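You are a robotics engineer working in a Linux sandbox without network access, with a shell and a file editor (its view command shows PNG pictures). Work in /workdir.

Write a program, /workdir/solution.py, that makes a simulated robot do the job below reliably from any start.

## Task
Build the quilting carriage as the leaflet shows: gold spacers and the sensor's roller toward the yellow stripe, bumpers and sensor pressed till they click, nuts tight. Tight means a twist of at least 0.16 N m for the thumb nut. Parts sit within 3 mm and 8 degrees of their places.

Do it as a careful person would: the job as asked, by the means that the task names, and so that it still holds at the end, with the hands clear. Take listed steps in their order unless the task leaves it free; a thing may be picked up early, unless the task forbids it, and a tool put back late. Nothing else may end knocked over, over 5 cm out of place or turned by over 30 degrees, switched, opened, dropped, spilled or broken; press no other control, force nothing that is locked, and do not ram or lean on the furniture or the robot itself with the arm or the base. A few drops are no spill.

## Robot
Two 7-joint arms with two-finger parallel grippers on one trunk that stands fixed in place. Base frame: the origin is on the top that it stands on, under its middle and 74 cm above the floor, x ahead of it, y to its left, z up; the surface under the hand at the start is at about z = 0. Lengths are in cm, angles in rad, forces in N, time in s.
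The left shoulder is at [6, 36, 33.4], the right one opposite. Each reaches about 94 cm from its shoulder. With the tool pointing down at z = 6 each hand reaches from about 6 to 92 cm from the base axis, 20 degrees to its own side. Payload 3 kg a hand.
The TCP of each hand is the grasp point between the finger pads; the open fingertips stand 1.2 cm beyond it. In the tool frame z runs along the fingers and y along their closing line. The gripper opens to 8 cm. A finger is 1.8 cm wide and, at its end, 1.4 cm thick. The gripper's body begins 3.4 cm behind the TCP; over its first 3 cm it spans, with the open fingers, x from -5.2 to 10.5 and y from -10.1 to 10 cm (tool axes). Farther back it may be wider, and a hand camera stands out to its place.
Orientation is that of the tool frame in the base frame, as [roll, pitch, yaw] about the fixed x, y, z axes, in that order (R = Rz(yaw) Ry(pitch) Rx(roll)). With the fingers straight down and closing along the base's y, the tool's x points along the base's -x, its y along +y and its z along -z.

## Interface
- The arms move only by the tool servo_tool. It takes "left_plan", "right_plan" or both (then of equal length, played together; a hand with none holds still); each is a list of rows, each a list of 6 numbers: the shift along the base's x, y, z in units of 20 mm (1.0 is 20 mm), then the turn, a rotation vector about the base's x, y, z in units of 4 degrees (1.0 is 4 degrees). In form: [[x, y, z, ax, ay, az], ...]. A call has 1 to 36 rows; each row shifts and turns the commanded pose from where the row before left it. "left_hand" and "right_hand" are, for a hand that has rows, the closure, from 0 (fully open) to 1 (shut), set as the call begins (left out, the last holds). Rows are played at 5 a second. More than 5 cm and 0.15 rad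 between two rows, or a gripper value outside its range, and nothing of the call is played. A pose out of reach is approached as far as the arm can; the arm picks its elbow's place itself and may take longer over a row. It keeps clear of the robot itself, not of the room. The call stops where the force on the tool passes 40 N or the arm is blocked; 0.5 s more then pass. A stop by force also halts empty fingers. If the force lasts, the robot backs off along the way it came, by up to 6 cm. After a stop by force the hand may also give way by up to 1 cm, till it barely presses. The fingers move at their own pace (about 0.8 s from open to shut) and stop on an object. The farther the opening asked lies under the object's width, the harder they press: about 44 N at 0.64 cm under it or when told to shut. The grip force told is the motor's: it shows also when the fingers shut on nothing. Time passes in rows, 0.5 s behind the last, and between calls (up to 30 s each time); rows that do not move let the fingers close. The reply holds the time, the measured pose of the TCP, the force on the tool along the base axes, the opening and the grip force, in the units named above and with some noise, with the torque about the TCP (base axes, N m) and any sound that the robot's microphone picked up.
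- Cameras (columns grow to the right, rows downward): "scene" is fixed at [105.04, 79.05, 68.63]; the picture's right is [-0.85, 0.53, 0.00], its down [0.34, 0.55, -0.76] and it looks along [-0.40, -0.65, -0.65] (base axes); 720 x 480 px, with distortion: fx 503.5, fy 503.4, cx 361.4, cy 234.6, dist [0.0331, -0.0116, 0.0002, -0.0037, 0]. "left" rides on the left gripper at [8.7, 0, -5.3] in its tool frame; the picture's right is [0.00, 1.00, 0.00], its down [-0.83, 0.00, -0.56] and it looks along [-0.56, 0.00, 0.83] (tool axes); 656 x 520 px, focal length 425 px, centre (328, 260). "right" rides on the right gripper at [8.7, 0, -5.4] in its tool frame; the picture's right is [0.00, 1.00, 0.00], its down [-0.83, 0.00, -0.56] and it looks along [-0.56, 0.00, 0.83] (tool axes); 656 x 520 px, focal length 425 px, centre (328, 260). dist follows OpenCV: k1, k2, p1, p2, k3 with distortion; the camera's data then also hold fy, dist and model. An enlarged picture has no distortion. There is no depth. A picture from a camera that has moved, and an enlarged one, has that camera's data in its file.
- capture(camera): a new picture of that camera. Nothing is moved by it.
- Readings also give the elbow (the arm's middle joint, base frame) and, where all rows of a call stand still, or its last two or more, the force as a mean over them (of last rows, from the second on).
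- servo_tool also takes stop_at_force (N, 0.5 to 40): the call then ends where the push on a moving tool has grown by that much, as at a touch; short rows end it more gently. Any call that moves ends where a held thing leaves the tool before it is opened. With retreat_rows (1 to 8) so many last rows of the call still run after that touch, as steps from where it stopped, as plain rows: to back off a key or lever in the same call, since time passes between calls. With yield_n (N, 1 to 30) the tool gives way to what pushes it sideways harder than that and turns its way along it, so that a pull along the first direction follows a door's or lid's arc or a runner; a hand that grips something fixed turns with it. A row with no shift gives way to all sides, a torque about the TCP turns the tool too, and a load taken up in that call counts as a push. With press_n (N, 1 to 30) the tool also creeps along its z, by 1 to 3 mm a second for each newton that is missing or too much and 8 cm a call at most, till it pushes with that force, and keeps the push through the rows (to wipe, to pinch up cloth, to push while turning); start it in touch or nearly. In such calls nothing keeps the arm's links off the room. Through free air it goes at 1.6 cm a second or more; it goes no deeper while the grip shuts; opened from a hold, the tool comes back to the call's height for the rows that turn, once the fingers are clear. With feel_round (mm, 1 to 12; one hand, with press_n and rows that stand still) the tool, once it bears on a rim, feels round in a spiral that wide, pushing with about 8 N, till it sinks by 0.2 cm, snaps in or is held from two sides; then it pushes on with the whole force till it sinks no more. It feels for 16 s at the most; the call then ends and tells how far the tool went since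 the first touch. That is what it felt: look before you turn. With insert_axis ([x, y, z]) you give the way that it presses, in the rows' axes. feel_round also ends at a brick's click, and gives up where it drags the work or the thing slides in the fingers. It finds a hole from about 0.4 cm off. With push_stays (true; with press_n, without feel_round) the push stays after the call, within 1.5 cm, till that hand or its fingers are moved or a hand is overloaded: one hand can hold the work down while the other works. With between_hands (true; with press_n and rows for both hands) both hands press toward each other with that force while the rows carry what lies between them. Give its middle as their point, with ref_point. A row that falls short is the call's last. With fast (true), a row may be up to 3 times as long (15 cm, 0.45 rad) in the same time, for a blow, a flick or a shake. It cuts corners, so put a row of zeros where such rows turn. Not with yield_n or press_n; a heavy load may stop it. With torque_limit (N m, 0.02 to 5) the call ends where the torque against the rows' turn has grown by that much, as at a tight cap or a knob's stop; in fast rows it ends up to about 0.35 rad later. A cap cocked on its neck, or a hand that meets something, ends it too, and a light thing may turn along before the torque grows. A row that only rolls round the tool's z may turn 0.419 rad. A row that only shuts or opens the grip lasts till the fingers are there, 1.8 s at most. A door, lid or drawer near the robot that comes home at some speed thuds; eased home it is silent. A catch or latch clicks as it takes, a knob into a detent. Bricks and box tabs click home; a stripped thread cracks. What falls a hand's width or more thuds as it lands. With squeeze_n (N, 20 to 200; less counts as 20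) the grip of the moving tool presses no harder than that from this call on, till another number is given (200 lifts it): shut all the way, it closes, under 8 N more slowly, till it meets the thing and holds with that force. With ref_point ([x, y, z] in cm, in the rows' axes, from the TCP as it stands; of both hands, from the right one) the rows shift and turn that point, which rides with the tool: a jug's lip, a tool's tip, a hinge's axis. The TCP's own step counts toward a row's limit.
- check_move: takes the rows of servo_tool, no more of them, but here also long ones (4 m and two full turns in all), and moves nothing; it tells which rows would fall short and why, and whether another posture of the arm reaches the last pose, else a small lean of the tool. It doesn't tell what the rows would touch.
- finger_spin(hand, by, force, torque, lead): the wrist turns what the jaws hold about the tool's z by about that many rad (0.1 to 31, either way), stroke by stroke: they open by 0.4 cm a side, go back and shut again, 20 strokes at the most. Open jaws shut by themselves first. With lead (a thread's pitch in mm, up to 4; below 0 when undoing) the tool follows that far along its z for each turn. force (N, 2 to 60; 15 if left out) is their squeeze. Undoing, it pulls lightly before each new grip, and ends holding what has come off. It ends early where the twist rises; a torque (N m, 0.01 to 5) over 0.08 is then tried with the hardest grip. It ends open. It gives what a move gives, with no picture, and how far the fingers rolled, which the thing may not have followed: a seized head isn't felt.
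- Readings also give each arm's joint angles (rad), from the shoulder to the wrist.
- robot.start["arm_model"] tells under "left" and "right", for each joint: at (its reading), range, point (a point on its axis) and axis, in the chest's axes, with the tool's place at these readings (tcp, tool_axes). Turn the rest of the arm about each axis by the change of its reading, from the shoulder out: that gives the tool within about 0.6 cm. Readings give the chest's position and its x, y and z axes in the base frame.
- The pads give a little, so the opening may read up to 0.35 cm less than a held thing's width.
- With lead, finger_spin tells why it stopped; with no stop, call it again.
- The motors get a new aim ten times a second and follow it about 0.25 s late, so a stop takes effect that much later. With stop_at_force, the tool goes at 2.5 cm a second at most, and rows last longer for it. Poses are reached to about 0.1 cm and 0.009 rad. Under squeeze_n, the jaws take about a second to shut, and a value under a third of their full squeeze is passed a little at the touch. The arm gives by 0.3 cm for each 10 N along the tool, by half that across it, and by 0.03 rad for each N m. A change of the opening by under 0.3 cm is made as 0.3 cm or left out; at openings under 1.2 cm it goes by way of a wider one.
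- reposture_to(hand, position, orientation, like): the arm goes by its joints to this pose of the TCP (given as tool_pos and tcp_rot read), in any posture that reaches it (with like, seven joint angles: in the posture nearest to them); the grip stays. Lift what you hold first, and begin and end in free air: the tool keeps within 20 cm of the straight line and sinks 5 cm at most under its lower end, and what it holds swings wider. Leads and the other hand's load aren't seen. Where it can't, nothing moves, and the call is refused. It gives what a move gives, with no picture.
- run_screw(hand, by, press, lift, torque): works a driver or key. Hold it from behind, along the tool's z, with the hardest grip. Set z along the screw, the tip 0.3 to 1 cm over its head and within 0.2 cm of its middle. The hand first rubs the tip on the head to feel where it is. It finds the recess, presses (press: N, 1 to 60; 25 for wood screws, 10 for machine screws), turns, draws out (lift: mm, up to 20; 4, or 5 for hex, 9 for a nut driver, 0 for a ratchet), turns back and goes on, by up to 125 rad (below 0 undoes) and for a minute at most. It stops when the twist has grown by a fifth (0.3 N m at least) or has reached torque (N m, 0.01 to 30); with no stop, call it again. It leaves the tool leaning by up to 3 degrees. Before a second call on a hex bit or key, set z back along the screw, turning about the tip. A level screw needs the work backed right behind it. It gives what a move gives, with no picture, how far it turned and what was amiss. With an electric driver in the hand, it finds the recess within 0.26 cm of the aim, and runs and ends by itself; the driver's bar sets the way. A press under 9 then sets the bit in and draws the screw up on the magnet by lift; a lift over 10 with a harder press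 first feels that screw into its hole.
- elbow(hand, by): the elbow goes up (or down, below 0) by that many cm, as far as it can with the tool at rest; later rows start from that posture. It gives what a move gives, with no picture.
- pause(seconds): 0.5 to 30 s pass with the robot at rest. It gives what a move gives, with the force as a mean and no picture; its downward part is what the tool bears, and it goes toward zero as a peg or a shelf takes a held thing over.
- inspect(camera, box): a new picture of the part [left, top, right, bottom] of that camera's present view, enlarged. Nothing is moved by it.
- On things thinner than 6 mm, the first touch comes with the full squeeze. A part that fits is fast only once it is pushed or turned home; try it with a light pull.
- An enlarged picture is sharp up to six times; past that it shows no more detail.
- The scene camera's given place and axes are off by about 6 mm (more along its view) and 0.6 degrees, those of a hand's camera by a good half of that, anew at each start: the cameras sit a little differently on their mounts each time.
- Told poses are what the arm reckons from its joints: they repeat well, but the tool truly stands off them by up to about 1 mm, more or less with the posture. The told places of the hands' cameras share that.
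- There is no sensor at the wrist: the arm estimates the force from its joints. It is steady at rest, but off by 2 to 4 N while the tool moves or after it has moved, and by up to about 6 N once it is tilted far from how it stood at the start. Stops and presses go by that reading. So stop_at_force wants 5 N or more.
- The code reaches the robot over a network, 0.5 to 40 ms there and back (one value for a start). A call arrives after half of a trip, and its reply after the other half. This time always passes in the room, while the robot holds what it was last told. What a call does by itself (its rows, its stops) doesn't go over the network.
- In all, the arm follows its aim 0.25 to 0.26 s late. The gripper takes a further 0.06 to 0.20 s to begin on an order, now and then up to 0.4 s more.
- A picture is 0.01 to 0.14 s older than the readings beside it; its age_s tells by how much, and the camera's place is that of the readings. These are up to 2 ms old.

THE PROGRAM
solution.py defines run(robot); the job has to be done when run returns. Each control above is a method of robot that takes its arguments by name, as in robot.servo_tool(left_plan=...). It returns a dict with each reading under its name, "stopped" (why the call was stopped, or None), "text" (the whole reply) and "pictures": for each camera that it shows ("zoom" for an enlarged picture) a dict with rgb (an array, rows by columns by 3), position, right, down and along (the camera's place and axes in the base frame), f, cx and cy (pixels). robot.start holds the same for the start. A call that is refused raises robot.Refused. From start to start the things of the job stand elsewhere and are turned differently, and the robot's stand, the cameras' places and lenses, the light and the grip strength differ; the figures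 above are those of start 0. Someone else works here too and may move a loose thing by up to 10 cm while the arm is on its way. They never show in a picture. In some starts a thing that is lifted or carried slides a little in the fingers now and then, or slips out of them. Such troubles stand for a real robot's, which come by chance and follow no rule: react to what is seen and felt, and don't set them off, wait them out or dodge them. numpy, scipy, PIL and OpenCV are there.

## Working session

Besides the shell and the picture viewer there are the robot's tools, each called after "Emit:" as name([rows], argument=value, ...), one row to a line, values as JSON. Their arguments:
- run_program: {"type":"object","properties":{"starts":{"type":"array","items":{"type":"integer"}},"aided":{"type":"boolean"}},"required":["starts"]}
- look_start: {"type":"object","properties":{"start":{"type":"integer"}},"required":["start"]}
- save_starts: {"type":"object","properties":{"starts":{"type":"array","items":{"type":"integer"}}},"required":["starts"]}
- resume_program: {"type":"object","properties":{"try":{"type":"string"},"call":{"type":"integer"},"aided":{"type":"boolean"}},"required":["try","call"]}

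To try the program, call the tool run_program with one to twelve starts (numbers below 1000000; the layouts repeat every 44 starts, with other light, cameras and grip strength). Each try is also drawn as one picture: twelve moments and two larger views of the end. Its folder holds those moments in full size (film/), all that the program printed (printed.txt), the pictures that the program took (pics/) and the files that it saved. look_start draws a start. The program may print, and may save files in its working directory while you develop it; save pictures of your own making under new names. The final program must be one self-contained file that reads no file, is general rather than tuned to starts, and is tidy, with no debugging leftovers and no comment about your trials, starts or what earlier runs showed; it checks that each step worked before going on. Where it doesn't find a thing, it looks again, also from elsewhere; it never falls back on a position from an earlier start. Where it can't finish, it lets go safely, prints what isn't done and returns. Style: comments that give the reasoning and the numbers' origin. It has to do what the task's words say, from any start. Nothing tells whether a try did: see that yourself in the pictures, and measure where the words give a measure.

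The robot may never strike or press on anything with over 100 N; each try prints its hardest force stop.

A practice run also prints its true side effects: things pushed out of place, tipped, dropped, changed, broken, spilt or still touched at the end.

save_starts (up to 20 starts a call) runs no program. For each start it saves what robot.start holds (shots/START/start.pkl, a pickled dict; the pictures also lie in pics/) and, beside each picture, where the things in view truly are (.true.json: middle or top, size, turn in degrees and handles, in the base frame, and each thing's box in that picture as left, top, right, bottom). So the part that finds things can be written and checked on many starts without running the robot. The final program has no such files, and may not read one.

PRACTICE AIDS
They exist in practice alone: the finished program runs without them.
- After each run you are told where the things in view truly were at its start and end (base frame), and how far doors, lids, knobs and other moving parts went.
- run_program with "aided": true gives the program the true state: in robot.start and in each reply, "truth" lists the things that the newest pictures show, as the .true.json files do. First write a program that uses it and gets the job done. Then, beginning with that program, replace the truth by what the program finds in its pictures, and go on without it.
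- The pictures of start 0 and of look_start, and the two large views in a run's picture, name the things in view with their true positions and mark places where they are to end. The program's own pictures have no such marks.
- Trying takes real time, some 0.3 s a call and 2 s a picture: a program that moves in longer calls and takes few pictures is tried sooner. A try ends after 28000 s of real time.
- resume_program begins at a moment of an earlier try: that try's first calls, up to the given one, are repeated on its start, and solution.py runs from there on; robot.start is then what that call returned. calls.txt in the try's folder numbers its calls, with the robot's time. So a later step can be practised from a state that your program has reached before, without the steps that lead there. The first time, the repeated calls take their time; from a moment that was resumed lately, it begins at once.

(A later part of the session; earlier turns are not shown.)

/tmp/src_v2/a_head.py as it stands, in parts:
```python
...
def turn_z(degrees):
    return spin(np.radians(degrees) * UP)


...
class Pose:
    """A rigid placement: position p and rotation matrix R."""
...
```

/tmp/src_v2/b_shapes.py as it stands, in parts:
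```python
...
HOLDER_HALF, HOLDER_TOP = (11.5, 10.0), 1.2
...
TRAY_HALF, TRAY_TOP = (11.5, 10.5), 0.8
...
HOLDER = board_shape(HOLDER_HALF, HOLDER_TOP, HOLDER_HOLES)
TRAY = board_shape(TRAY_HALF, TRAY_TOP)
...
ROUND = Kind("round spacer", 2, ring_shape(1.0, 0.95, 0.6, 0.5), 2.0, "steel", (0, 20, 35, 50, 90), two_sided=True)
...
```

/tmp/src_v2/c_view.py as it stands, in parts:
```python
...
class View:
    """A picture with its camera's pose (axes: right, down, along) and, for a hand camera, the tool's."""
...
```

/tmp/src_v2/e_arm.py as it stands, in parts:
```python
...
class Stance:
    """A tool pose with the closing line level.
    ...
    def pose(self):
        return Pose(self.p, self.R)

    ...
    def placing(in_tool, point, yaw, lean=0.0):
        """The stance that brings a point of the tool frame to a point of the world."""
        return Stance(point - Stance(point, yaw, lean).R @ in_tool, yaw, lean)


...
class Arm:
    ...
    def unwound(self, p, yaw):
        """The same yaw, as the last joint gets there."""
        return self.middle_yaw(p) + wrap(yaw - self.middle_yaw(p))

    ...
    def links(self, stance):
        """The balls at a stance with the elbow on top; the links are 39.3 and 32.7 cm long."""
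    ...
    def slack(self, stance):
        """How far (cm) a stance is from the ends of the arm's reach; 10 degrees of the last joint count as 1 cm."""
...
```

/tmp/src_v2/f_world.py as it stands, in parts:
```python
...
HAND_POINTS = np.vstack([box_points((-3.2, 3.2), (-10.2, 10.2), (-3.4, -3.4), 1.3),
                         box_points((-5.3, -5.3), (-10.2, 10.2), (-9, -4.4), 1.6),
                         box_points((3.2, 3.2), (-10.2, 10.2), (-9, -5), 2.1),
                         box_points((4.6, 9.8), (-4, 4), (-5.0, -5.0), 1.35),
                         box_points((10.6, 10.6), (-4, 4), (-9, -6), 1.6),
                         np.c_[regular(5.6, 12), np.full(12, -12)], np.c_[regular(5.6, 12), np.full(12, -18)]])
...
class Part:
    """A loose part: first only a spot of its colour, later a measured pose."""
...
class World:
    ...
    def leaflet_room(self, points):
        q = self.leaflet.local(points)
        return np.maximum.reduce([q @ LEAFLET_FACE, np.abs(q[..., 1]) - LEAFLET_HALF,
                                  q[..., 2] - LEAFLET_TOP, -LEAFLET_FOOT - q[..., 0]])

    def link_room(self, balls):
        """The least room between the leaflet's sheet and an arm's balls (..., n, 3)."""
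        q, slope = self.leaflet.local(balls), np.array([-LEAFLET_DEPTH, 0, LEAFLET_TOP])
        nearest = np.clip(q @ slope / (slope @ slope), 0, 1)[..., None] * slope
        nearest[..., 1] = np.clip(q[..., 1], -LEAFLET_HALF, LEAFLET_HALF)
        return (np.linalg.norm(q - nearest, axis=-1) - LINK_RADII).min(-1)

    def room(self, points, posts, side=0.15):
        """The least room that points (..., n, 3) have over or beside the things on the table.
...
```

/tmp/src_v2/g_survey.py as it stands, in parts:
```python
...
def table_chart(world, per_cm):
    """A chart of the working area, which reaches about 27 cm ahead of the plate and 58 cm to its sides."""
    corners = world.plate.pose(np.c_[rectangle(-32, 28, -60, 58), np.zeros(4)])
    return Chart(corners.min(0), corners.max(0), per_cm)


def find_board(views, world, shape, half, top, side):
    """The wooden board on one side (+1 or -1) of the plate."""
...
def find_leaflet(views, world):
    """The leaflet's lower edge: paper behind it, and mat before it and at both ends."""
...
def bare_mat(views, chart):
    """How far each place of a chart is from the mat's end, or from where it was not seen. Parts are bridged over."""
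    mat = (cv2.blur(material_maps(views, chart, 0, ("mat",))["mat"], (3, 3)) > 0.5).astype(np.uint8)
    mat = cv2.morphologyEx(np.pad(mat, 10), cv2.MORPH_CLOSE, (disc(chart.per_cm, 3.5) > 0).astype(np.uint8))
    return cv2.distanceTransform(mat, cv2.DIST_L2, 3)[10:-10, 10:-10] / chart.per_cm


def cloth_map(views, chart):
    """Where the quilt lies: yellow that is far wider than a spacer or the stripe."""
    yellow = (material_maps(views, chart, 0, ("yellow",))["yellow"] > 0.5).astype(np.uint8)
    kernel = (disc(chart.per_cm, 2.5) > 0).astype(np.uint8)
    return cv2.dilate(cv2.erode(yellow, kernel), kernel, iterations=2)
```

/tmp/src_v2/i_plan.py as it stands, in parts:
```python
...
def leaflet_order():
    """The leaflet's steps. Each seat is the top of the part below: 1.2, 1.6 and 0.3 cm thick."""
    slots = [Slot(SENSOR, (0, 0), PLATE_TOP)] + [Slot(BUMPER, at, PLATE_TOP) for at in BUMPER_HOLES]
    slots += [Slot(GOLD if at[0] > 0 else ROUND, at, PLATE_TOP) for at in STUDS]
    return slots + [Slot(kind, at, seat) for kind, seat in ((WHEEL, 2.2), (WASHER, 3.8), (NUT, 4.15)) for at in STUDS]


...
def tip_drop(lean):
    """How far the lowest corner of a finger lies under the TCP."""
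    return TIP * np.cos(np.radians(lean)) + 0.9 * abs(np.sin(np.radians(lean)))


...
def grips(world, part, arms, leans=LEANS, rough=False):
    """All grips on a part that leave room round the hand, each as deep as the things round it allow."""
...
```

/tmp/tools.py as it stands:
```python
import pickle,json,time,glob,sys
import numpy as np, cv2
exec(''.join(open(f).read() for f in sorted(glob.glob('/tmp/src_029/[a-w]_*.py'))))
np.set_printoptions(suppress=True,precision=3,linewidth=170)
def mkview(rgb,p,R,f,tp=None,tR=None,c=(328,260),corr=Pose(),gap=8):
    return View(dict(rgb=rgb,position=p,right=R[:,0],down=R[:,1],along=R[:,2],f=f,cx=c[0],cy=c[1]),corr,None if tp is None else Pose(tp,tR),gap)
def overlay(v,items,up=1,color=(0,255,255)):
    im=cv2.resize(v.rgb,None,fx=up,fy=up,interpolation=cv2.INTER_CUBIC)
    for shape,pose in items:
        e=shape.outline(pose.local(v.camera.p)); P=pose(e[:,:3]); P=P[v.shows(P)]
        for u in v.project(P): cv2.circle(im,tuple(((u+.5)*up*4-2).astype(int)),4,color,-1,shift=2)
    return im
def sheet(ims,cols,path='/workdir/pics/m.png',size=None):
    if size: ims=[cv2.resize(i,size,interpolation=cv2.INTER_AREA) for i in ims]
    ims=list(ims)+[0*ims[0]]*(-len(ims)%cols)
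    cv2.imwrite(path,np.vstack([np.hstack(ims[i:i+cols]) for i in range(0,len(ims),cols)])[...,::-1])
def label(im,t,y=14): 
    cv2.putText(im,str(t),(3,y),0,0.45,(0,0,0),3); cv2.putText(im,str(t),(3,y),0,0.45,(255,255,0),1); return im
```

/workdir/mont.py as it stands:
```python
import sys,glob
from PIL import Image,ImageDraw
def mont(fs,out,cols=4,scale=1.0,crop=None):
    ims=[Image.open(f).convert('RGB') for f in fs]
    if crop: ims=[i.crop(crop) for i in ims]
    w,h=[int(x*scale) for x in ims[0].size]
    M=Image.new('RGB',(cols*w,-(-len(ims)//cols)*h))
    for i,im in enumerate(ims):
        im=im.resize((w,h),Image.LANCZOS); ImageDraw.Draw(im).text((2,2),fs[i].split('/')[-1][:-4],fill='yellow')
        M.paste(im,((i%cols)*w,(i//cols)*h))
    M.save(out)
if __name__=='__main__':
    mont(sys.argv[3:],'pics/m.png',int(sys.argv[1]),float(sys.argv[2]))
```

```bash
cd /workdir && grep -H -E "^(leaflet|survey|plate|plan)" runs/*_start37/log.txt runs/*_start257/log.txt 2>/dev/null | cut -c1-420 | head -70; ls -d runs/*_start{37,81,125,169,213,257,301} shots/37 2>/dev/null; cat t19.py; cat tools.py t6.py
```

```text
runs/030_start37/log.txt:plate 0.9 [55.03 14.33  0.17] 2.38
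runs/030_start37/log.txt:plate 0.92 [55.34 13.72  0.12] 2.29
runs/030_start37/log.txt:plate 0.96 [55.99 14.05  0.16] 2.27
runs/030_start37/log.txt:plate 0.95 [55.67 14.67  0.15] 2.31
runs/030_start37/log.txt:plate 0.93 [55.62 14.61  0.31] 2.37
runs/030_start37/log.txt:plate 0.94 [55.3  14.    0.54] 2.58
runs/030_start37/log.txt:plate 0.93 [55.35 14.45  0.52] 2.7
runs/030_start37/log.txt:plate 0.96 [55.82 14.39  0.57] 2.72
runs/030_start37/log.txt:plate 0.94 [55.77 13.95  0.54] 2.68
runs/030_start37/log.txt:plate 0.95 [55.58 14.04  0.61] 2.64
runs/030_start37/log.txt:plate 0.94 [55.95 13.96  0.42] 2.63
runs/030_start37/log.txt:leaflet 1.8 [39.08 14.86  0.  ] 4.5
runs/030_start37/log.txt:survey [('sens', 0.63, [50.0, 47.0]), ('bump', 0.98, [70.0, 32.0]), ('bump', 0.98, [46.0, 55.0]), ('gold', 0.98, [53.0, -31.0]), ('gold', 0.82, [67.0, -29.0]), ('gold', 0.36, [40.0, 57.0]), ('gold', 0.34, [53.0, 47.0]), ('roun', 0.85, [42.0, -15.0]), ('roun', 0.83, [44.0, 4.0]), ('roun', 0.51, [36.0, -8.0]), ('roun', 0.49, [83.0, -18.0]), ('whee', 0.97, [69.0, -20.0]), ('whee', 0.96, [34.0, -
runs/030_start37/log.txt:plan left [49.85 47.22  2.68] -1 0.0 5.6 0.21  None 211
runs/030_start37/log.txt:plan left [71.35 31.88  1.67] 9 -15.0 3.2 0.47  (array([ 59.4 , -10.58,   2.52]), 60, -15.0, 90, None) 247
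runs/030_start37/log.txt:plan left [ 59.26 -10.55   2.7 ] 60 51.0 3.2 0.2  (array([63.75, 47.81,  3.05]), -45, -38.0, 1, array([64.37, 47.2 ,  1.2 ])) 273
runs/030_start37/log.txt:plan left [64.43 47.29  2.68] -45 0.0 3.2 0.21  None 311
runs/030_start37/log.txt:plan left [46.42 54.86  1.8 ] -26 41.0 3.2 0.29  (array([58.56, 47.55,  2.88]), -60, -38.0, 11, array([58.77, 47.19,  1.2 ])) 358
runs/030_start37/log.txt:plan left [58.9  47.15  2.68] -60 0.0 3.2 0.21  None 399
runs/030_start37/log.txt:plan right [ 67.17 -28.76   1.46] -36 0.0 3.2 1.38  (array([ 59.08, -11.14,   2.31]), -30, 0.0, 0, None) 439
runs/030_start37/log.txt:plan left [ 59.06 -11.06   2.26] -30 0.0 3.2 0.19  None 464
runs/030_start37/log.txt:plan right [ 53.53 -31.1    1.46] 15 0.0 3.2 1.11  None 516
runs/030_start37/log.txt:plan right [43.81  3.79  1.6 ] 180 0.0 3.2 0.12  None 556
runs/030_start37/log.txt:plan right [ 41.71 -15.13   1.46] 150 0.0 3.2 0.41  None 596
runs/030_start37/log.txt:plan left [71.86  1.39  1.46] 15 0.0 6.0 2.38  None 642
runs/030_start37/log.txt:plate 0.85 [55.43 14.25 -0.01] 2.38
runs/030_start37/log.txt:plan right [ 68.98 -20.08   2.02] 1 15.0 6.0 0.22  (array([ 58.68, -11.14,   2.39]), 0, 1.0, 2, None) 687
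runs/030_start37/log.txt:plan right [ 58.87 -11.14   2.25] 0 0.0 6.0 0.18  None 711
runs/030_start37/log.txt:plate 0.89 [55.29 14.25 -0.02] 2.31
runs/030_start37/log.txt:leaflet 1.82 [38.49 14.01  0.  ] 3.3
runs/030_start37/log.txt:survey [('whee', 0.96, [34.0, -25.0]), ('whee', 0.94, [51.0, -21.0]), ('whee', 0.69, [53.0, 24.0]), ('wash', 0.86, [64.0, 34.0]), ('wash', 0.85, [59.0, 34.0]), ('wash', 0.84, [48.0, 34.0]), ('wash', 0.83, [53.0, 34.0]), ('wash', 0.67, [82.0, -10.0]), ('wash', 0.42, [85.0, -25.0]), ('thum', 0.92, [43.0, 47.0]), ('thum', 0.92, [70.0, 25.0]), ('thum', 0.89, [59.0, 40.0]), ('thum', 0.82, [53.0, 4
runs/030_start37/log.txt:plan right [53.61 23.73  3.45] 58 0.0 6.0 0.17  (array([ 55.13, -10.74,   2.52]), 60, 26.0, 1, None) 814
runs/030_start37/log.txt:plan right [ 54.97 -11.05   2.26] 61 0.0 6.0 0.19  None 843
runs/030_start37/log.txt:plan right [ 50.97 -20.95   2.25] 60 0.0 6.0 0.18  None 873
runs/030_start37/log.txt:plan right [ 33.82 -24.46   1.46] 60 0.0 6.0 3.91  None 901
runs/030_start37/log.txt:plate 0.88 [55.37 14.29  0.01] 2.28
runs/030_start37/log.txt:leaflet 1.71 [38.59 14.06  0.  ] 2.3
runs/030_start37/log.txt:survey [('whee', 0.95, [50.0, 3.0]), ('whee', 0.41, [22.0, -43.0]), ('wash', 0.84, [53.0, 34.0]), ('wash', 0.82, [59.0, 34.0]), ('wash', 0.81, [48.0, 34.0]), ('wash', 0.8, [64.0, 34.0]), ('wash', 0.71, [72.0, -46.0]), ('wash', 0.51, [85.0, -16.0]), ('thum', 0.95, [70.0, 26.0]), ('thum', 0.95, [43.0, 47.0]), ('thum', 0.82, [59.0, 40.0]), ('thum', 0.67, [53.0, 40.0])]
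runs/030_start37/log.txt:plan left [50.38  2.65  2.46] -45 0.0 6.0 0.19  None 965
runs/030_start37/log.txt:plan left [58.85 34.4   3.05] -45 0.0 3.4 0.58  None 997
runs/030_start37/log.txt:plate 0.85 [55.4  14.25 -0.01] 2.27
runs/030_start37/log.txt:leaflet 1.86 [38.63 13.53  0.  ] 2.3
runs/030_start37/log.txt:survey [('wash', 0.88, [52.0, 19.0]), ('wash', 0.82, [53.0, 34.0]), ('wash', 0.81, [64.0, 34.0]), ('wash', 0.8, [48.0, 34.0]), ('wash', 0.54, [31.0, 35.0]), ('wash', 0.37, [83.0, -19.0]), ('thum', 0.94, [43.0, 47.0]), ('thum', 0.93, [70.0, 25.0]), ('thum', 0.82, [53.0, 40.0]), ('thum', 0.81, [59.0, 40.0])]
runs/030_start37/log.txt:plan left [52.56 19.18  2.5 ] -30 0.0 3.4 0.23  None 1066
runs/030_start37/log.txt:plan left [64.46 34.38  3.05] -45 0.0 3.4 0.58  None 1096
runs/030_start37/log.txt:plate 0.86 [55.42 14.27 -0.04] 2.33
runs/030_start37/log.txt:leaflet 1.89 [38.6  13.52  0.  ] 2.3
runs/030_start37/log.txt:survey [('wash', 0.88, [41.0, 13.0]), ('wash', 0.84, [53.0, 34.0]), ('wash', 0.81, [47.0, 34.0]), ('wash', 0.51, [82.0, -10.0]), ('wash', 0.41, [85.0, -25.0]), ('thum', 0.94, [70.0, 25.0]), ('thum', 0.92, [43.0, 47.0]), ('thum', 0.84, [59.0, 40.0]), ('thum', 0.84, [53.0, 40.0])]
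runs/030_start37/log.txt:plan left [53.23 34.45  3.05] 45 0.0 3.4 0.58  None 1174
runs/030_start37/log.txt:plan left [47.65 34.46  3.05] 30 0.0 3.4 0.58  None 1204
runs/030_start37/log.txt:plate 0.89 [55.46 14.25  0.  ] 2.33
runs/030_start37/log.txt:plate 0.87 [55.41 14.26  0.  ] 2.35
runs/030_start37/log.txt:leaflet 1.71 [38.56 14.    0.  ] 2.3
runs/030_start37/log.txt:survey [('wash', 0.87, [41.0, 14.0]), ('wash', 0.78, [50.0, 11.0]), ('wash', 0.59, [85.0, -17.0]), ('wash', 0.51, [85.0, -11.0]), ('thum', 0.92, [43.0, 47.0]), ('thum', 0.91, [70.0, 25.0]), ('thum', 0.79, [59.0, 40.0]), ('thum', 0.66, [53.0, 40.0])]
runs/030_start37/log.txt:plan left [50.24 10.83  2.5 ] -105 0.0 3.4 0.23  None 1301
runs/030_start37/log.txt:plan left [70.36 25.08  1.65] 15 0.0 3.9 1.3  None 1416
runs/030_start37/log.txt:plate 0.88 [55.41 14.19 -0.02] 2.24
runs/030_start37/log.txt:leaflet 1.75 [37.67 13.99  0.  ] 2.2
runs/030_start37/log.txt:survey [('wash', 0.84, [41.0, 13.0]), ('wash', 0.56, [80.0, -17.0]), ('wash', 0.37, [34.0, -8.0]), ('thum', 0.94, [43.0, 47.0]), ('thum', 0.93, [54.0, 8.0]), ('thum', 0.85, [53.0, 40.0]), ('thum', 0.84, [59.0, 40.0])]
runs/030_start37/log.txt:plan left [54.16  7.61  2.66] 30 0.0 3.9 0.39  None 1491
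runs/030_start37/log.txt:plate 0.84 [55.33 14.35  0.  ] 2.89
runs/030_start37/log.txt:plan left [58.79 40.16  2.86] -150 0.0 3.9 0.39  None 1779
runs/030_start37/log.txt:plate 0.86 [55.35 14.39 -0.02] 2.9
runs/030_start37/log.txt:plate 0.84 [55.33 14.36  0.01] 2.9
runs/030_start37/log.txt:leaflet 1.83 [37.93 13.82  0.  ] 1.9
runs/030_start37/log.txt:survey [('wash', 0.82, [41.0, 13.0]), ('wash', 0.48, [85.0, -25.0]), ('wash', 0.41, [85.0, -29.0]), ('thum', 0.93, [43.0, 47.0]), ('thum', 0.86, [53.0, 40.0])]
runs/030_start37/log.txt:plan left [63.38 11.82  2.69] -120 -25.0 3.9 0.16  (array([ 57.46, -11.74,   2.48]), -150, 51.0, 104, None) 1879
runs/030_start37/log.txt:plan left [ 57.73 -11.01   2.92] -150 -25.0 3.9 0.59  (array([ 52.02, -11.89,   2.51]), -120, 46.0, 19, None) 1901
runs/030_start37/log.txt:plan left [ 52.02 -11.46   2.45] -120 0.0 3.9 0.38  None 1919
runs/030_start37/log.txt:plate 0.87 [55.22 14.28 -0.01] 2.26
runs/030_start37
runs/033_start257
runs/042_start301
shots/37
from tools import *
def load(path,corr):
    d=json.load(open(path+'.json')); d={k:np.array(v) if isinstance(v,list) else v for k,v in d.items()}
    d['rgb']=cv2.imread(path+'.png')[...,::-1]
    return d
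wide=[load(f[:-5],None) for f in sorted(glob.glob('runs/040_start7/pics/0[1-4]*_left.json'))]
mat=np.median([mat_colour(w['rgb']) for w in wide],0)
w=World(Pose([55.87,13.76,0],turn_z(0.11)))
for s in leaflet_order()[:7]: w.fitted.append(Part(s.kind,s.pose(w),located=True))
for n in (561,564,567,925,928,931):
  v=View(load(f'runs/040_start7/pics/{n}_zoom',None),Pose([-0.3,0,-0.16]),mat=mat)
  for near in ([61,21,2.1],[61.3,21.3,1.4],[61.3,21.3,0.7]):
    near=np.array(near); v.ground=None
    s,p=locate([v],WHEEL,near,w); print(n,near,round(s,2),p.p,round(p.tilt))
import pickle,json,time,glob,sys
import numpy as np, cv2
exec(''.join(open(f).read() for f in sorted(glob.glob('/workdir/src/[a-w]_*.py'))))
np.set_printoptions(suppress=True,precision=3,linewidth=170)
def mkview(rgb,p,R,f,tp=None,tR=None,c=(328,260),corr=Pose(),gap=8):
    return View(dict(rgb=rgb,position=p,right=R[:,0],down=R[:,1],along=R[:,2],f=f,cx=c[0],cy=c[1]),corr,None if tp is None else Pose(tp,tR),gap)
def overlay(v,items,up=1,color=(0,255,255)):
    im=cv2.resize(v.rgb,None,fx=up,fy=up,interpolation=cv2.INTER_CUBIC)
    for shape,pose in items:
        e=shape.outline(pose.local(v.camera.p)); P=pose(e[:,:3]); P=P[v.shows(P)]
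        for u in v.project(P): cv2.circle(im,tuple(((u+.5)*up*4-2).astype(int)),4,color,-1,shift=2)
    return im
def sheet(ims,cols,path='/workdir/pics/m.png',size=None):
    if size: ims=[cv2.resize(i,size,interpolation=cv2.INTER_AREA) for i in ims]
    ims=list(ims)+[0*ims[0]]*(-len(ims)%cols)
    cv2.imwrite(path,np.vstack([np.hstack(ims[i:i+cols]) for i in range(0,len(ims),cols)])[...,::-1])
def label(im,t,y=14): 
    cv2.putText(im,str(t),(3,y),0,0.45,(0,0,0),3); cv2.putText(im,str(t),(3,y),0,0.45,(255,255,0),1); return im
from tools import *
def V(v):
    w=mkview(v['rgb'],v['p'],v['R'],v['f'],v['tp'],v['tR'],v['c'],Pose(**v['corr']),v.get('gap',8)); w.mat=v['mat']; return w
def loadclose(st,run='012'):
    d=pickle.load(open(f'runs/{run}_start{st}/close.pkl','rb'))
    w=World(Pose(**d['plate'])); w.boards=[Slab(Pose(**d['boards'][0]),HOLDER_HALF,HOLDER_TOP),Slab(Pose(**d['boards'][1]),TRAY_HALF,TRAY_TOP)]; w.leaflet=Pose(**d['leaflet'])
    return w,[([k for k in KINDS if k.name==n][0],p,V(a),V(b)) for n,p,a,b in d['items']]
def crop(v,shape,pose,r,size=200):
    im=overlay(v,[(shape,pose)]); c=v.project(pose.p); h=r*v.scale(pose.p)
    M=np.array([[size/2/h,0,size/2-c[0]*size/2/h],[0,size/2/h,size/2-c[1]*size/2/h]])
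    return cv2.warpAffine(cv2.GaussianBlur(im,(0,0),0.5),M,(size,size))
if __name__=='__main__':
    ims=[]
    for st in sys.argv[1:]:
        w,items=loadclose(st)
        for k,p,a,b in items:
            t=time.time(); s1,p1=locate([a],k,p,w); t1=time.time()-t
            s2,p2=locate([a,b],k,p1.p,w,0.8,p1); t2=time.time()-t-t1
            p3=fit_pose([a,b],k.shape,p2,(.3,.3,.3,5,5,5))
            print(st,k.name[:6],f'{s1:.2f} {s2:.2f}',p1.p.round(2),round(p1.tilt),(p2.p-p1.p).round(2),round(p2.tilt),(p3.p-p2.p).round(2),round(p3.tilt),f'{t1:.1f} {t2:.1f}')
            ims+=[label(crop(a,k.shape,p1,k.radius+.8),f'{s1:.2f} t{p1.tilt:.0f}'),label(crop(b,k.shape,p2,k.radius+.8),f'{s2:.2f} t{p2.tilt:.0f}')]
    sheet(ims,10)
```

```bash
cd /workdir && sed -n 70,135p src/l_job.py; sed -n 295,420p runs/042_start301/calls.txt | cut -c1-150
```

```text
            score, pose = self.close_look(arm, part, views, 0.6)
            # Steel on its rim mirrors the ground, and a stack may block the view; then the first measure stands.
            if score > 0.9:
                part.pose = pose
            elif score < 0.6 and self.world.screened(before.p, views[-1].camera.p) < 0.2 \
                    and best_fit(views[-1], part.kind.shape, [before], (0.1, 0.1, 0.1, 3, 3, 3))[0] < 0.6:
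                self.world.parts.remove(part)
                raise Missing(f"a {part.kind.name} has been moved")
            turned = min(angle_between(part.pose.axis, sign * before.axis) for sign in (1, -1))
            if np.linalg.norm(part.pose.p - before.p) < 0.3 and turned < 7:
                break
        else:
            raise Trouble(f"a {part.kind.name} does not lie still")
        goal = grip.stance.shifted(part.pose.p - before.p)
        arm.approach(goal, (2.6, 1.9))
        if arm.feel(goal) and arm.pose.p[2] > goal.p[2] + 0.25:
            raise Missing(f"the fingers met something on the way down to a {part.kind.name}")
        if grip.held.p[2] > DEEPEST + 0.1 and part.kind is WASHER:
            arm.feel(goal.shifted(-0.8 * UP), step=0.1)
        self.close_on(grip)
        return landing

    def close_on(self, grip):
        arm, part = grip.arm, grip.part
        planned = grip.held.p[1]
        grip.held = arm.pose.inverse() @ part.pose
        grip.held.p[1] = planned    # the fingers centre it between them
        arm.set_fingers(0)
        # The pads give by up to 0.35 cm; a hexagon may turn from its corners onto its flats.
        least = 1.0 if grip.rough else min(grip.width, part.kind.width) - 0.4
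        if not least < arm.gap < grip.width + 0.2:
            raise Missing(f"the fingers did not close on a {part.kind.name}")
        self.grip, arm.holding = grip, True
        way_out = self.world.way_out(part)
        if way_out.any():
            arm.feel(arm.stance.shifted(way_out + 0.1 * UP), step=0.25)
        arm.move([arm.stance.shifted(1.2 * UP)], shift=0.4)
        arm.move([arm.stance.shifted(2.5 * UP)], shift=1.2)

    def check_grip(self, view):
        """Measures how the part sits in the fingers: as it was taken, sunk by its weight, or slid any way."""
        grip, shape, tool = self.grip, self.grip.part.kind.shape, view.tool
        taken = tool @ grip.held
        sunk = [taken.shifted(-by * UP) for by in (-0.2, 0.15, 0.3, 0.45, 0.6, 0.8)]
        slid = [tool @ Pose(grip.held.p + (x, 0, z), spin([0, np.radians(pitch), 0]) @ grip.held.R)
                for x in (-0.3, 0, 0.3) for z in (-0.25, 0, 0.25, 0.5) for pitch in (-15, 0, 15)]
        support, pose = 0.0, taken
        for starts, play in (([taken], (0.06, 0.06, 0.06, 1, 3, 3)), (sunk, (0.03, 0.06, 0.15, 1, 3, 3)),
                             (slid, (0.2, 0.06, 0.2, 2, 8, 3))):
            fit = best_fit(view, shape, starts, play, frame=tool.R)
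            log("grip", round(fit[0], 2), (tool.inverse() @ fit[1]).p - grip.held.p, round(angle_between(fit[1].axis, taken.axis), 1))
            # One picture tells little about the distance, so a freer fit is believed only if it is clearly better.
            if fit[0] > support + 0.13:
                support, pose = fit
        if support < 0.45:
            raise Trouble(f"a {grip.part.kind.name} cannot be made out in the fingers")
        grip.held = tool.inverse() @ pose

    def sight(self, mark, pose):
        """One picture of the held part and of a stud's tip or a hole under it. Gives where that is."""
        arm = self.grip.arm
        view = arm.look((arm.pose(self.grip.held.p) + pose.p) / 2, 3.8)
        self.check_grip(view)
        starts = [pose.shifted([x, y, 0]) for x, y in itertools.product((0, -0.25, 0.25, -0.5, 0.5), repeat=2)]
        support, found = best_fit(view, mark, starts, (0.3, 0.3, 0.01, 0.01, 0.01, 0.01))
        log("sight", round(support, 2), found.p - pose.p)
295 372.2 s check_move
296 376.2 s servo_tool
297 376.2 s inspect
298 377.1 s check_move
299 378.5 s servo_tool
300 378.5 s check_move
301 378.5 s inspect
302 380.1 s servo_tool
303 381.0 s servo_tool
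304 382.8 s servo_tool
305 383.9 s servo_tool
306 385.2 s servo_tool
307 386.5 s servo_tool
308 386.5 s check_move
309 389.1 s servo_tool
310 392.2 s servo_tool
311 393.1 s servo_tool
312 394.4 s servo_tool
313 395.5 s servo_tool
314 395.6 s check_move
315 396.8 s servo_tool
316 396.8 s inspect
317 397.2 s check_move
318 398.5 s servo_tool
319 398.5 s check_move
320 398.5 s inspect
321 400.1 s servo_tool
322 401.0 s servo_tool
323 402.7 s servo_tool
324 403.8 s servo_tool
325 405.2 s servo_tool
326 406.5 s servo_tool
327 406.5 s check_move
328 410.1 s servo_tool
329 410.1 s inspect
330 411.6 s servo_tool
331 412.5 s servo_tool
332 413.4 s servo_tool
333 415.7 s servo_tool
334 418.1 s servo_tool
335 419.0 s servo_tool
336 420.3 s servo_tool
337 421.4 s servo_tool
338 421.4 s inspect
339 421.7 s check_move
340 424.0 s servo_tool
341 424.1 s inspect
342 427.4 s check_move
343 432.5 s servo_tool
344 432.6 s check_move
345 437.3 s servo_tool
346 437.3 s inspect
347 440.6 s check_move
348 445.3 s servo_tool
349 445.4 s check_move
350 449.7 s servo_tool
351 449.7 s inspect
352 450.0 s check_move
353 451.4 s servo_tool
354 451.4 s inspect
355 451.8 s check_move
356 458.7 s servo_tool
357 458.7 s inspect
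358 459.3 s check_move
359 465.3 s servo_tool
360 470.1 s reposture_to
361 470.3 s check_move
362 478.0 s servo_tool
363 478.0 s inspect
364 479.0 s servo_tool
365 479.0 s inspect
366 480.1 s servo_tool
367 480.1 s inspect
368 481.1 s servo_tool
369 481.1 s inspect
370 482.2 s servo_tool
371 482.2 s inspect
372 483.2 s servo_tool
373 483.2 s inspect
374 484.2 s servo_tool
375 484.3 s inspect
376 485.3 s servo_tool
377 485.3 s inspect
378 485.6 s check_move
379 493.4 s servo_tool
```

```bash
cd /workdir && cat > t20.py <<'E'
from tools import *
import tools
class FakeRobot:
    class Refused(Exception): pass
    def __init__(s,st): s.start=pickle.load(open(f'shots/{st}/start.pkl','rb'))
def load(path):
    d=json.load(open(path+'.json')); d={k:np.array(v) if isinstance(v,list) else v for k,v in d.items()}
    d['rgb']=cv2.imread(path+'.png')[...,::-1].copy()
    return d
run='runs/042_start301/pics/'
print(json.load(open(run+'049_left.json')))
for f in glob.glob('shots/37/pics/*scene.true.json'): 
    for t in json.load(open(f)): print(t if isinstance(t,str) else {k:v for k,v in t.items() if k!='box'})
E
python t20.py 2>&1 | cut -c1-220; cat src/a_log.py; python mont.py 4 0.7 runs/042_start301/pics/{341,346,351,354,357,363,365,377}_zoom.png
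```

```text
{'position': [66.08, 58.45, 33.08], 'right': [0.642, -0.7668, 0.0012], 'down': [-0.7487, -0.6265, 0.2168], 'along': [-0.1655, -0.1401, -0.9762], 'f': 424.7, 'cx': 328.0, 'cy': 260.0, 'age_s': 0.12}
time_s
things
import time
T0=time.time(); np.set_printoptions(suppress=True,precision=2,linewidth=200)
def log(*a):
    with open("log.txt", "a") as f:
        print(*a, file=f)
N=[0]
def show(v,items,name):
    im=v.rgb.copy()
    for shape,pose in items:
        e=shape.outline(pose.local(v.camera.p)); P=pose(e[:,:3]); P=P[v.shows(P)]
        for u in v.project(P): cv2.circle(im,tuple((u*4).astype(int)),4,(0,255,255),-1,shift=2)
    N[0]+=1; cv2.imwrite(f'v{N[0]:03d}_{name}.jpg',im[...,::-1]); log(f'    [v{N[0]:03d}]')
def short(r):
    skip=('right_','chest','left_','right j','left j','time_s')
    return [l for l in r['text'].split('\n') if not l.startswith(skip)],[k for k in r if not k.startswith(('left','right','chest','text','pictures','time'))]

Traceback (most recent call last):
  File "/workdir/mont.py", line 13, in <module>
    mont(sys.argv[3:],'pics/m.png',int(sys.argv[1]),float(sys.argv[2]))
    ~~~~^^^^^^^^^^^^^^^^^^^^^^^^^^^^^^^^^^^^^^^^^^^^^^^^^^^^^^^^^^^^^^^
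  File "/workdir/mont.py", line 4, in mont
    ims=[Image.open(f).convert('RGB') for f in fs]
         ~~~~~~~~~~^^^
FileNotFoundError: [Errno 2] No such file or directory: 'runs/042_start301/pics/341_zoom.png'
```

View /workdir/pics/m.png

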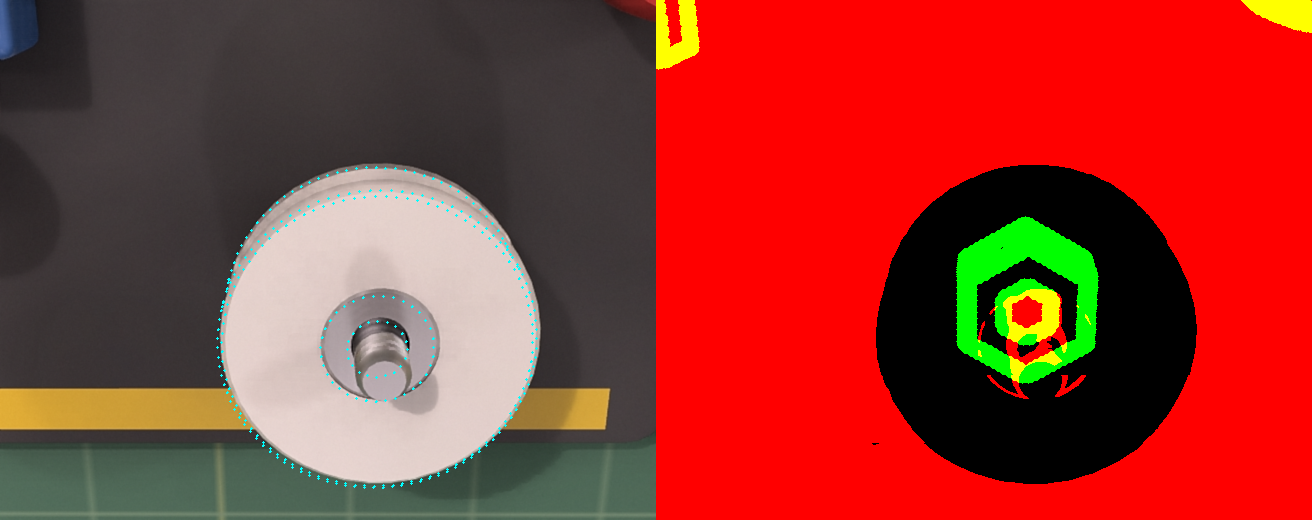

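```bash
cd /workdir && ls runs/042_start301/pics/*zoom.png | tail -24 | xargs -n1 basename | tr '\n' ' '; python mont.py 5 0.5 $(ls runs/042_start301/pics/*zoom.png | tail -20); python - <<'E'
import json,glob
for f in glob.glob('/workdir/shots/37/pics/*scene.true.json'):
    for t in json.load(open(f))['things']: print({k:v for k,v in t.items() if k!='box'})
E
```

```text
301_zoom.png 305_zoom.png 315_zoom.png 325_zoom.png 328_zoom.png 333_zoom.png 337_zoom.png 353_zoom.png 357_zoom.png 367_zoom.png 376_zoom.png 380_zoom.png 385_zoom.png 391_zoom.png 394_zoom.png 397_zoom.png 404_zoom.png 406_zoom.png 408_zoom.png 410_zoom.png 412_zoom.png 414_zoom.png 416_zoom.png 418_zoom.png {'name': 'carriage plate', 'centre': [55.5, 14.2, 2.5], 'size': [26.0, 17.0, 5.1], 'yaw': 93.0, 'tilt': 0, 'foot_top_z': [0.0, 5.1]}
{'name': 'hexagonal spacer', 'centre': [67.1, -28.8, 0.6], 'size': [2.0, 2.3, 1.2], 'yaw': -125.0, 'tilt': 0, 'foot_top_z': [0.0, 1.2]}
{'name': 'steel washer', 'centre': [64.4, 34.5, 2.2], 'size': [2.2, 2.2, 0.3], 'yaw': 90.0, 'tilt': 0, 'foot_top_z': [2.0, 2.3]}
{'name': 'grooved wheel', 'centre': [51.0, -21.0, 1.6], 'size': [4.8, 4.8, 1.6], 'yaw': 90.0, 'tilt': 0, 'foot_top_z': [0.8, 2.4]}
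{'name': 'hexagonal spacer', 'centre': [53.6, -31.1, 0.6], 'size': [2.0, 2.3, 1.2], 'yaw': -15.0, 'tilt': 0, 'foot_top_z': [0.0, 1.2]}
{'name': 'grooved wheel', 'centre': [72.0, 1.4, 0.8], 'size': [4.8, 4.8, 1.6], 'yaw': -4.0, 'tilt': 0, 'foot_top_z': [0.0, 1.6]}
{'name': 'steel washer', 'centre': [58.8, 34.5, 2.2], 'size': [2.2, 2.2, 0.3], 'yaw': 90.0, 'tilt': 0, 'foot_top_z': [2.0, 2.3]}
{'name': 'round spacer', 'centre': [41.8, -15.1, 0.6], 'size': [2.0, 2.0, 1.2], 'yaw': 44.0, 'tilt': 0, 'foot_top_z': [0.0, 1.2]}
{'name': 'steel washer', 'centre': [53.2, 34.5, 2.2], 'size': [2.2, 2.2, 0.3], 'yaw': 90.0, 'tilt': 0, 'foot_top_z': [2.0, 2.3]}
{'name': 'grooved wheel', 'centre': [69.2, -20.1, 1.3], 'size': [4.8, 4.8, 1.6], 'yaw': 149.0, 'tilt': 12, 'foot_top_z': [-0.2, 2.7]}
{'name': 'round spacer', 'centre': [43.8, 3.8, 0.6], 'size': [2.0, 2.0, 1.2], 'yaw': -85.0, 'tilt': 0, 'foot_top_z': [0.0, 1.2]}
{'name': 'grooved wheel', 'centre': [33.9, -24.5, 0.8], 'size': [4.8, 4.8, 1.6], 'yaw': -89.0, 'tilt': 0, 'foot_top_z': [0.0, 1.6]}
{'name': 'steel washer', 'centre': [47.6, 34.5, 2.2], 'size': [2.2, 2.2, 0.3], 'yaw': 90.0, 'tilt': 0, 'foot_top_z': [2.0, 2.3]}
{'name': 'thumb nut', 'centre': [70.3, 25.1, 0.8], 'size': [2.7, 2.7, 1.6], 'yaw': 153.0, 'tilt': 0, 'foot_top_z': [0.0, 1.6]}
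{'name': 'stitch sensor', 'centre': [50.9, 47.3, 2.2], 'size': [4.4, 5.2, 3.4], 'yaw': 90.0, 'tilt': 0, 'foot_top_z': [0.5, 3.9]}
{'name': 'thumb nut', 'centre': [58.8, 40.3, 2.0], 'size': [2.7, 2.7, 1.6], 'yaw': 90.0, 'tilt': 0, 'foot_top_z': [1.2, 2.8]}
```

View /workdir/pics/m.png

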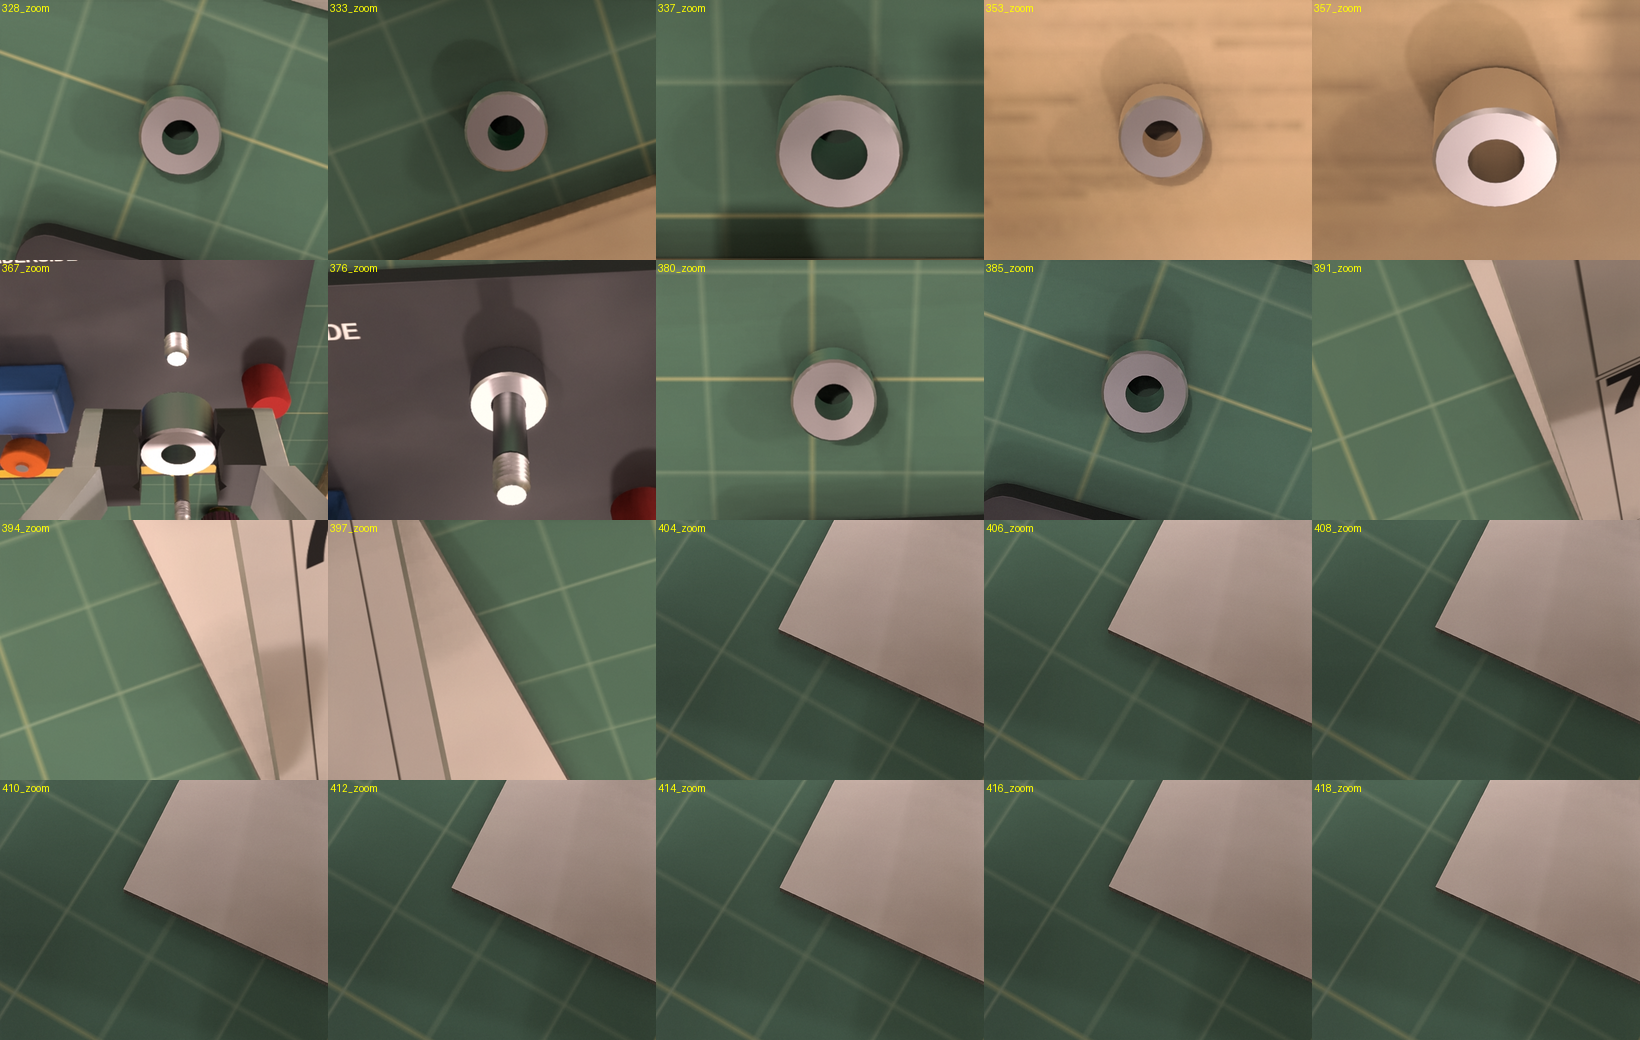

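```bash
cd /workdir && cat > t20.py <<'E'
from tools import *
import tools
class FakeRobot:
    class Refused(Exception): pass
    def __init__(s,st): s.start=pickle.load(open(f'shots/{st}/start.pkl','rb'))
def load(path):
    d=json.load(open(path+'.json')); d={k:np.array(v) if isinstance(v,list) else v for k,v in d.items()}
    d['rgb']=cv2.imread(path+'.png')[...,::-1].copy()
    return d
def world301():
    run='runs/042_start301/pics/'
    views=[View(load(f[:-5])) for f in sorted(glob.glob(run+'0[4-8]*_left.json')+glob.glob(run+'0[4-8]*_right.json')) if int(f.split('/')[-1][:3])>=49]
    w=World(Pose([55.5,14.2,0],turn_z(3)))
    w.leaflet=find_leaflet(views,w)
    w.boards=[find_board(views,w,HOLDER,HOLDER_HALF,HOLDER_TOP,1),find_board(views,w,TRAY,TRAY_HALF,TRAY_TOP,-1)]
    w.chart=table_chart(w,2); w.bare,w.cloth=bare_mat(views,w.chart),cloth_map(views,w.chart)
    return w
if __name__=='__main__':
    w=world301(); print(w.leaflet.p,w.leaflet.yaw)
    order=leaflet_order(); w.fitted=[Part(s.kind,s.pose(w),located=True) for s in order[:5]]
    arms=[Arm(FakeRobot(37),s) for s in ('left','right')]
    part=Part(ROUND,Pose([43.8,3.8,0.6]),located=True); w.parts=[part]
    posts=w.posts(ignore=[part])
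    for lf in (w.leaflet,Pose([39.08,14.86,0],turn_z(4.5)),Pose([38.6,14,0],turn_z(2.3))):
      w.leaflet=lf
      G=grips(w,part,arms); print(len(G),[(g.arm.side,round(g.stance.yaw),g.stance.lean,round(g.room,2)) for g in G])
      G=grips(w,part,arms,(-25,0,20,40),True); print(len(G),[(g.arm.side,round(g.stance.yaw),g.stance.lean,round(g.room,2)) for g in G][:10])
    w.leaflet=Pose([39.08,14.86,0],turn_z(4.5))
    for arm in arms:
      for lean in (-33,-25,-15,-8,0,8,15,30):
        for yaw in (-15,0,15,30,150,165,180,195,210):
            st=Stance.placing(np.array([-0.55*np.clip(lean/20,-1,1),0,0.9]),part.pose.p,yaw,lean); st.yaw=arm.unwound(st.p,yaw)
            hand=st.pose(HAND_POINTS)
            r=(arm.slack(st),w.leaflet_room(hand).min()-0.8,w.room(hand,posts,side=0.7),hand[:,2].min(),w.link_room(arm.links(st)),st.p[2]-tip_drop(lean))
            if r[0]>-2 and r[2]>-1.2: print(arm.side,lean,round(st.yaw),np.round(r,2))
E
python t20.py 2>&1 | cut -c1-400; tail -3 log.txt
```

```text
[39.008 14.607  0.   ] 4.0
0 []
0 []
0 []
0 []
0 []
2 [('left', 15, 20.0, np.float64(0.14)), ('right', 15, 20.0, np.float64(0.14))]
left -33 -210 [ 2.74  0.07 -0.65  0.51  8.44  0.07]
left -33 -165 [ 7.24  3.31 -1.01  0.51  9.77  0.07]
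left -33 -150 [ 8.46  1.22 -0.63  0.51  9.92  0.07]
left -25 -210 [ 2.75 -0.73 -0.73  2.04  6.15  0.09]
left -25 -195 [ 4.25  1.01 -0.62  2.04  7.47  0.09]
left -25 -180 [ 5.75  3.12 -0.71  2.04  8.13  0.09]
left -25 -165 [ 7.26  2.24 -0.86  2.04  8.09  0.09]
left -25 -150 [ 8.44  0.27 -0.71  2.04  7.34  0.09]
left -15 -195 [ 4.25 -0.21 -0.21  3.87  3.8   0.09]
left -15 -180 [ 5.76  1.85 -0.32  3.87  4.17  0.09]
left -15 -165 [ 7.26  0.98 -0.32  3.87  4.11  0.09]
left -15 -150 [ 8.44 -0.92 -0.92  3.87  3.64  0.09]
left -8 -195 [ 4.25 -0.98 -0.98  4.44  1.18  0.11]
left -8 -180 [5.75 1.06 0.27 4.44 1.36 0.11]
left -8 -165 [7.25 0.2  0.2  4.44 1.32 0.11]
left 0 -180 [ 5.74  0.2   0.2   4.9  -1.87  0.2 ]
left 0 -165 [ 7.24 -0.65 -0.65  4.9  -1.87  0.2 ]
left 8 -180 [ 5.74 -0.58 -0.58  4.44 -5.04  0.11]
left 15 -15 [ 8.15 -0.97 -0.97  4.03  3.8   0.09]
left 15 0 [ 6.64 -0.48 -0.58  4.03  4.17  0.09]
left 15 15 [ 5.14 -0.74 -0.74  4.03  4.11  0.09]
left 15 30 [ 3.64 -1.01 -1.01  4.03  3.64  0.09]
left 15 -180 [ 5.73 -1.1  -1.1   4.03 -4.32  0.09]
left 30 -15 [ 8.15  1.78 -0.04  2.81  9.23  0.08]
left 30 0 [ 6.65  2.5  -0.84  2.81  9.88  0.08]
left 30 15 [ 5.15  2.21 -0.86  2.81  9.97  0.08]
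left 30 30 [ 3.65  0.96 -0.79  2.81  9.13  0.08]
right -33 150 [ 7.86  0.07 -0.65  0.51  9.25  0.07]
right -33 195 [ 4.85  3.31 -1.01  0.51  9.53  0.07]
right -33 210 [ 3.35  1.22 -0.63  0.51  8.88  0.07]
right -25 150 [ 7.84 -0.73 -0.73  2.04  6.65  0.09]
right -25 165 [ 7.84  1.01 -0.62  2.04  7.77  0.09]
right -25 180 [ 6.36  3.12 -0.71  2.04  8.22  0.09]
right -25 195 [ 4.85  2.24 -0.86  2.04  7.95  0.09]
right -25 210 [ 3.35  0.27 -0.71  2.04  6.97  0.09]
right -15 165 [ 7.84 -0.21 -0.21  3.87  3.93  0.09]
right -15 180 [ 6.36  1.85 -0.32  3.87  4.21  0.09]
right -15 195 [ 4.86  0.98 -0.32  3.87  4.07  0.09]
right -15 210 [ 3.35 -0.92 -0.92  3.87  3.51  0.09]
right -8 165 [ 7.84 -0.98 -0.98  4.44  1.22  0.11]
right -8 180 [6.35 1.06 0.27 4.44 1.38 0.11]
right -8 195 [4.85 0.2  0.2  4.44 1.31 0.11]
right 0 180 [ 6.35  0.2   0.2   4.9  -1.88  0.2 ]
right 0 195 [ 4.85 -0.65 -0.65  4.9  -1.88  0.2 ]
right 8 180 [ 6.34 -0.58 -0.58  4.44 -5.08  0.11]
right 15 -15 [ 4.54 -0.97 -0.97  4.03  3.93  0.09]
right 15 0 [ 6.04 -0.48 -0.58  4.03  4.21  0.09]
right 15 15 [ 7.54 -0.74 -0.74  4.03  4.07  0.09]
right 15 30 [ 7.85 -1.01 -1.01  4.03  3.51  0.09]
right 15 180 [ 6.34 -1.1  -1.1   4.03 -4.25  0.09]
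right 30 -15 [ 4.55  1.78 -0.04  2.81  9.63  0.08]
right 30 0 [ 6.05  2.5  -0.84  2.81  9.67  0.08]
right 30 15 [ 7.55  2.21 -0.86  2.81  9.26  0.08]
right 30 30 [ 7.85  0.96 -0.79  2.81  8.25  0.08]
plate 0.85 [57.903 16.735  0.089] -1.06
plate 0.89 [55.205 12.171 -0.021] 1.18
leaflet 1.75 [39.008 14.607  0.   ] 4.0
```

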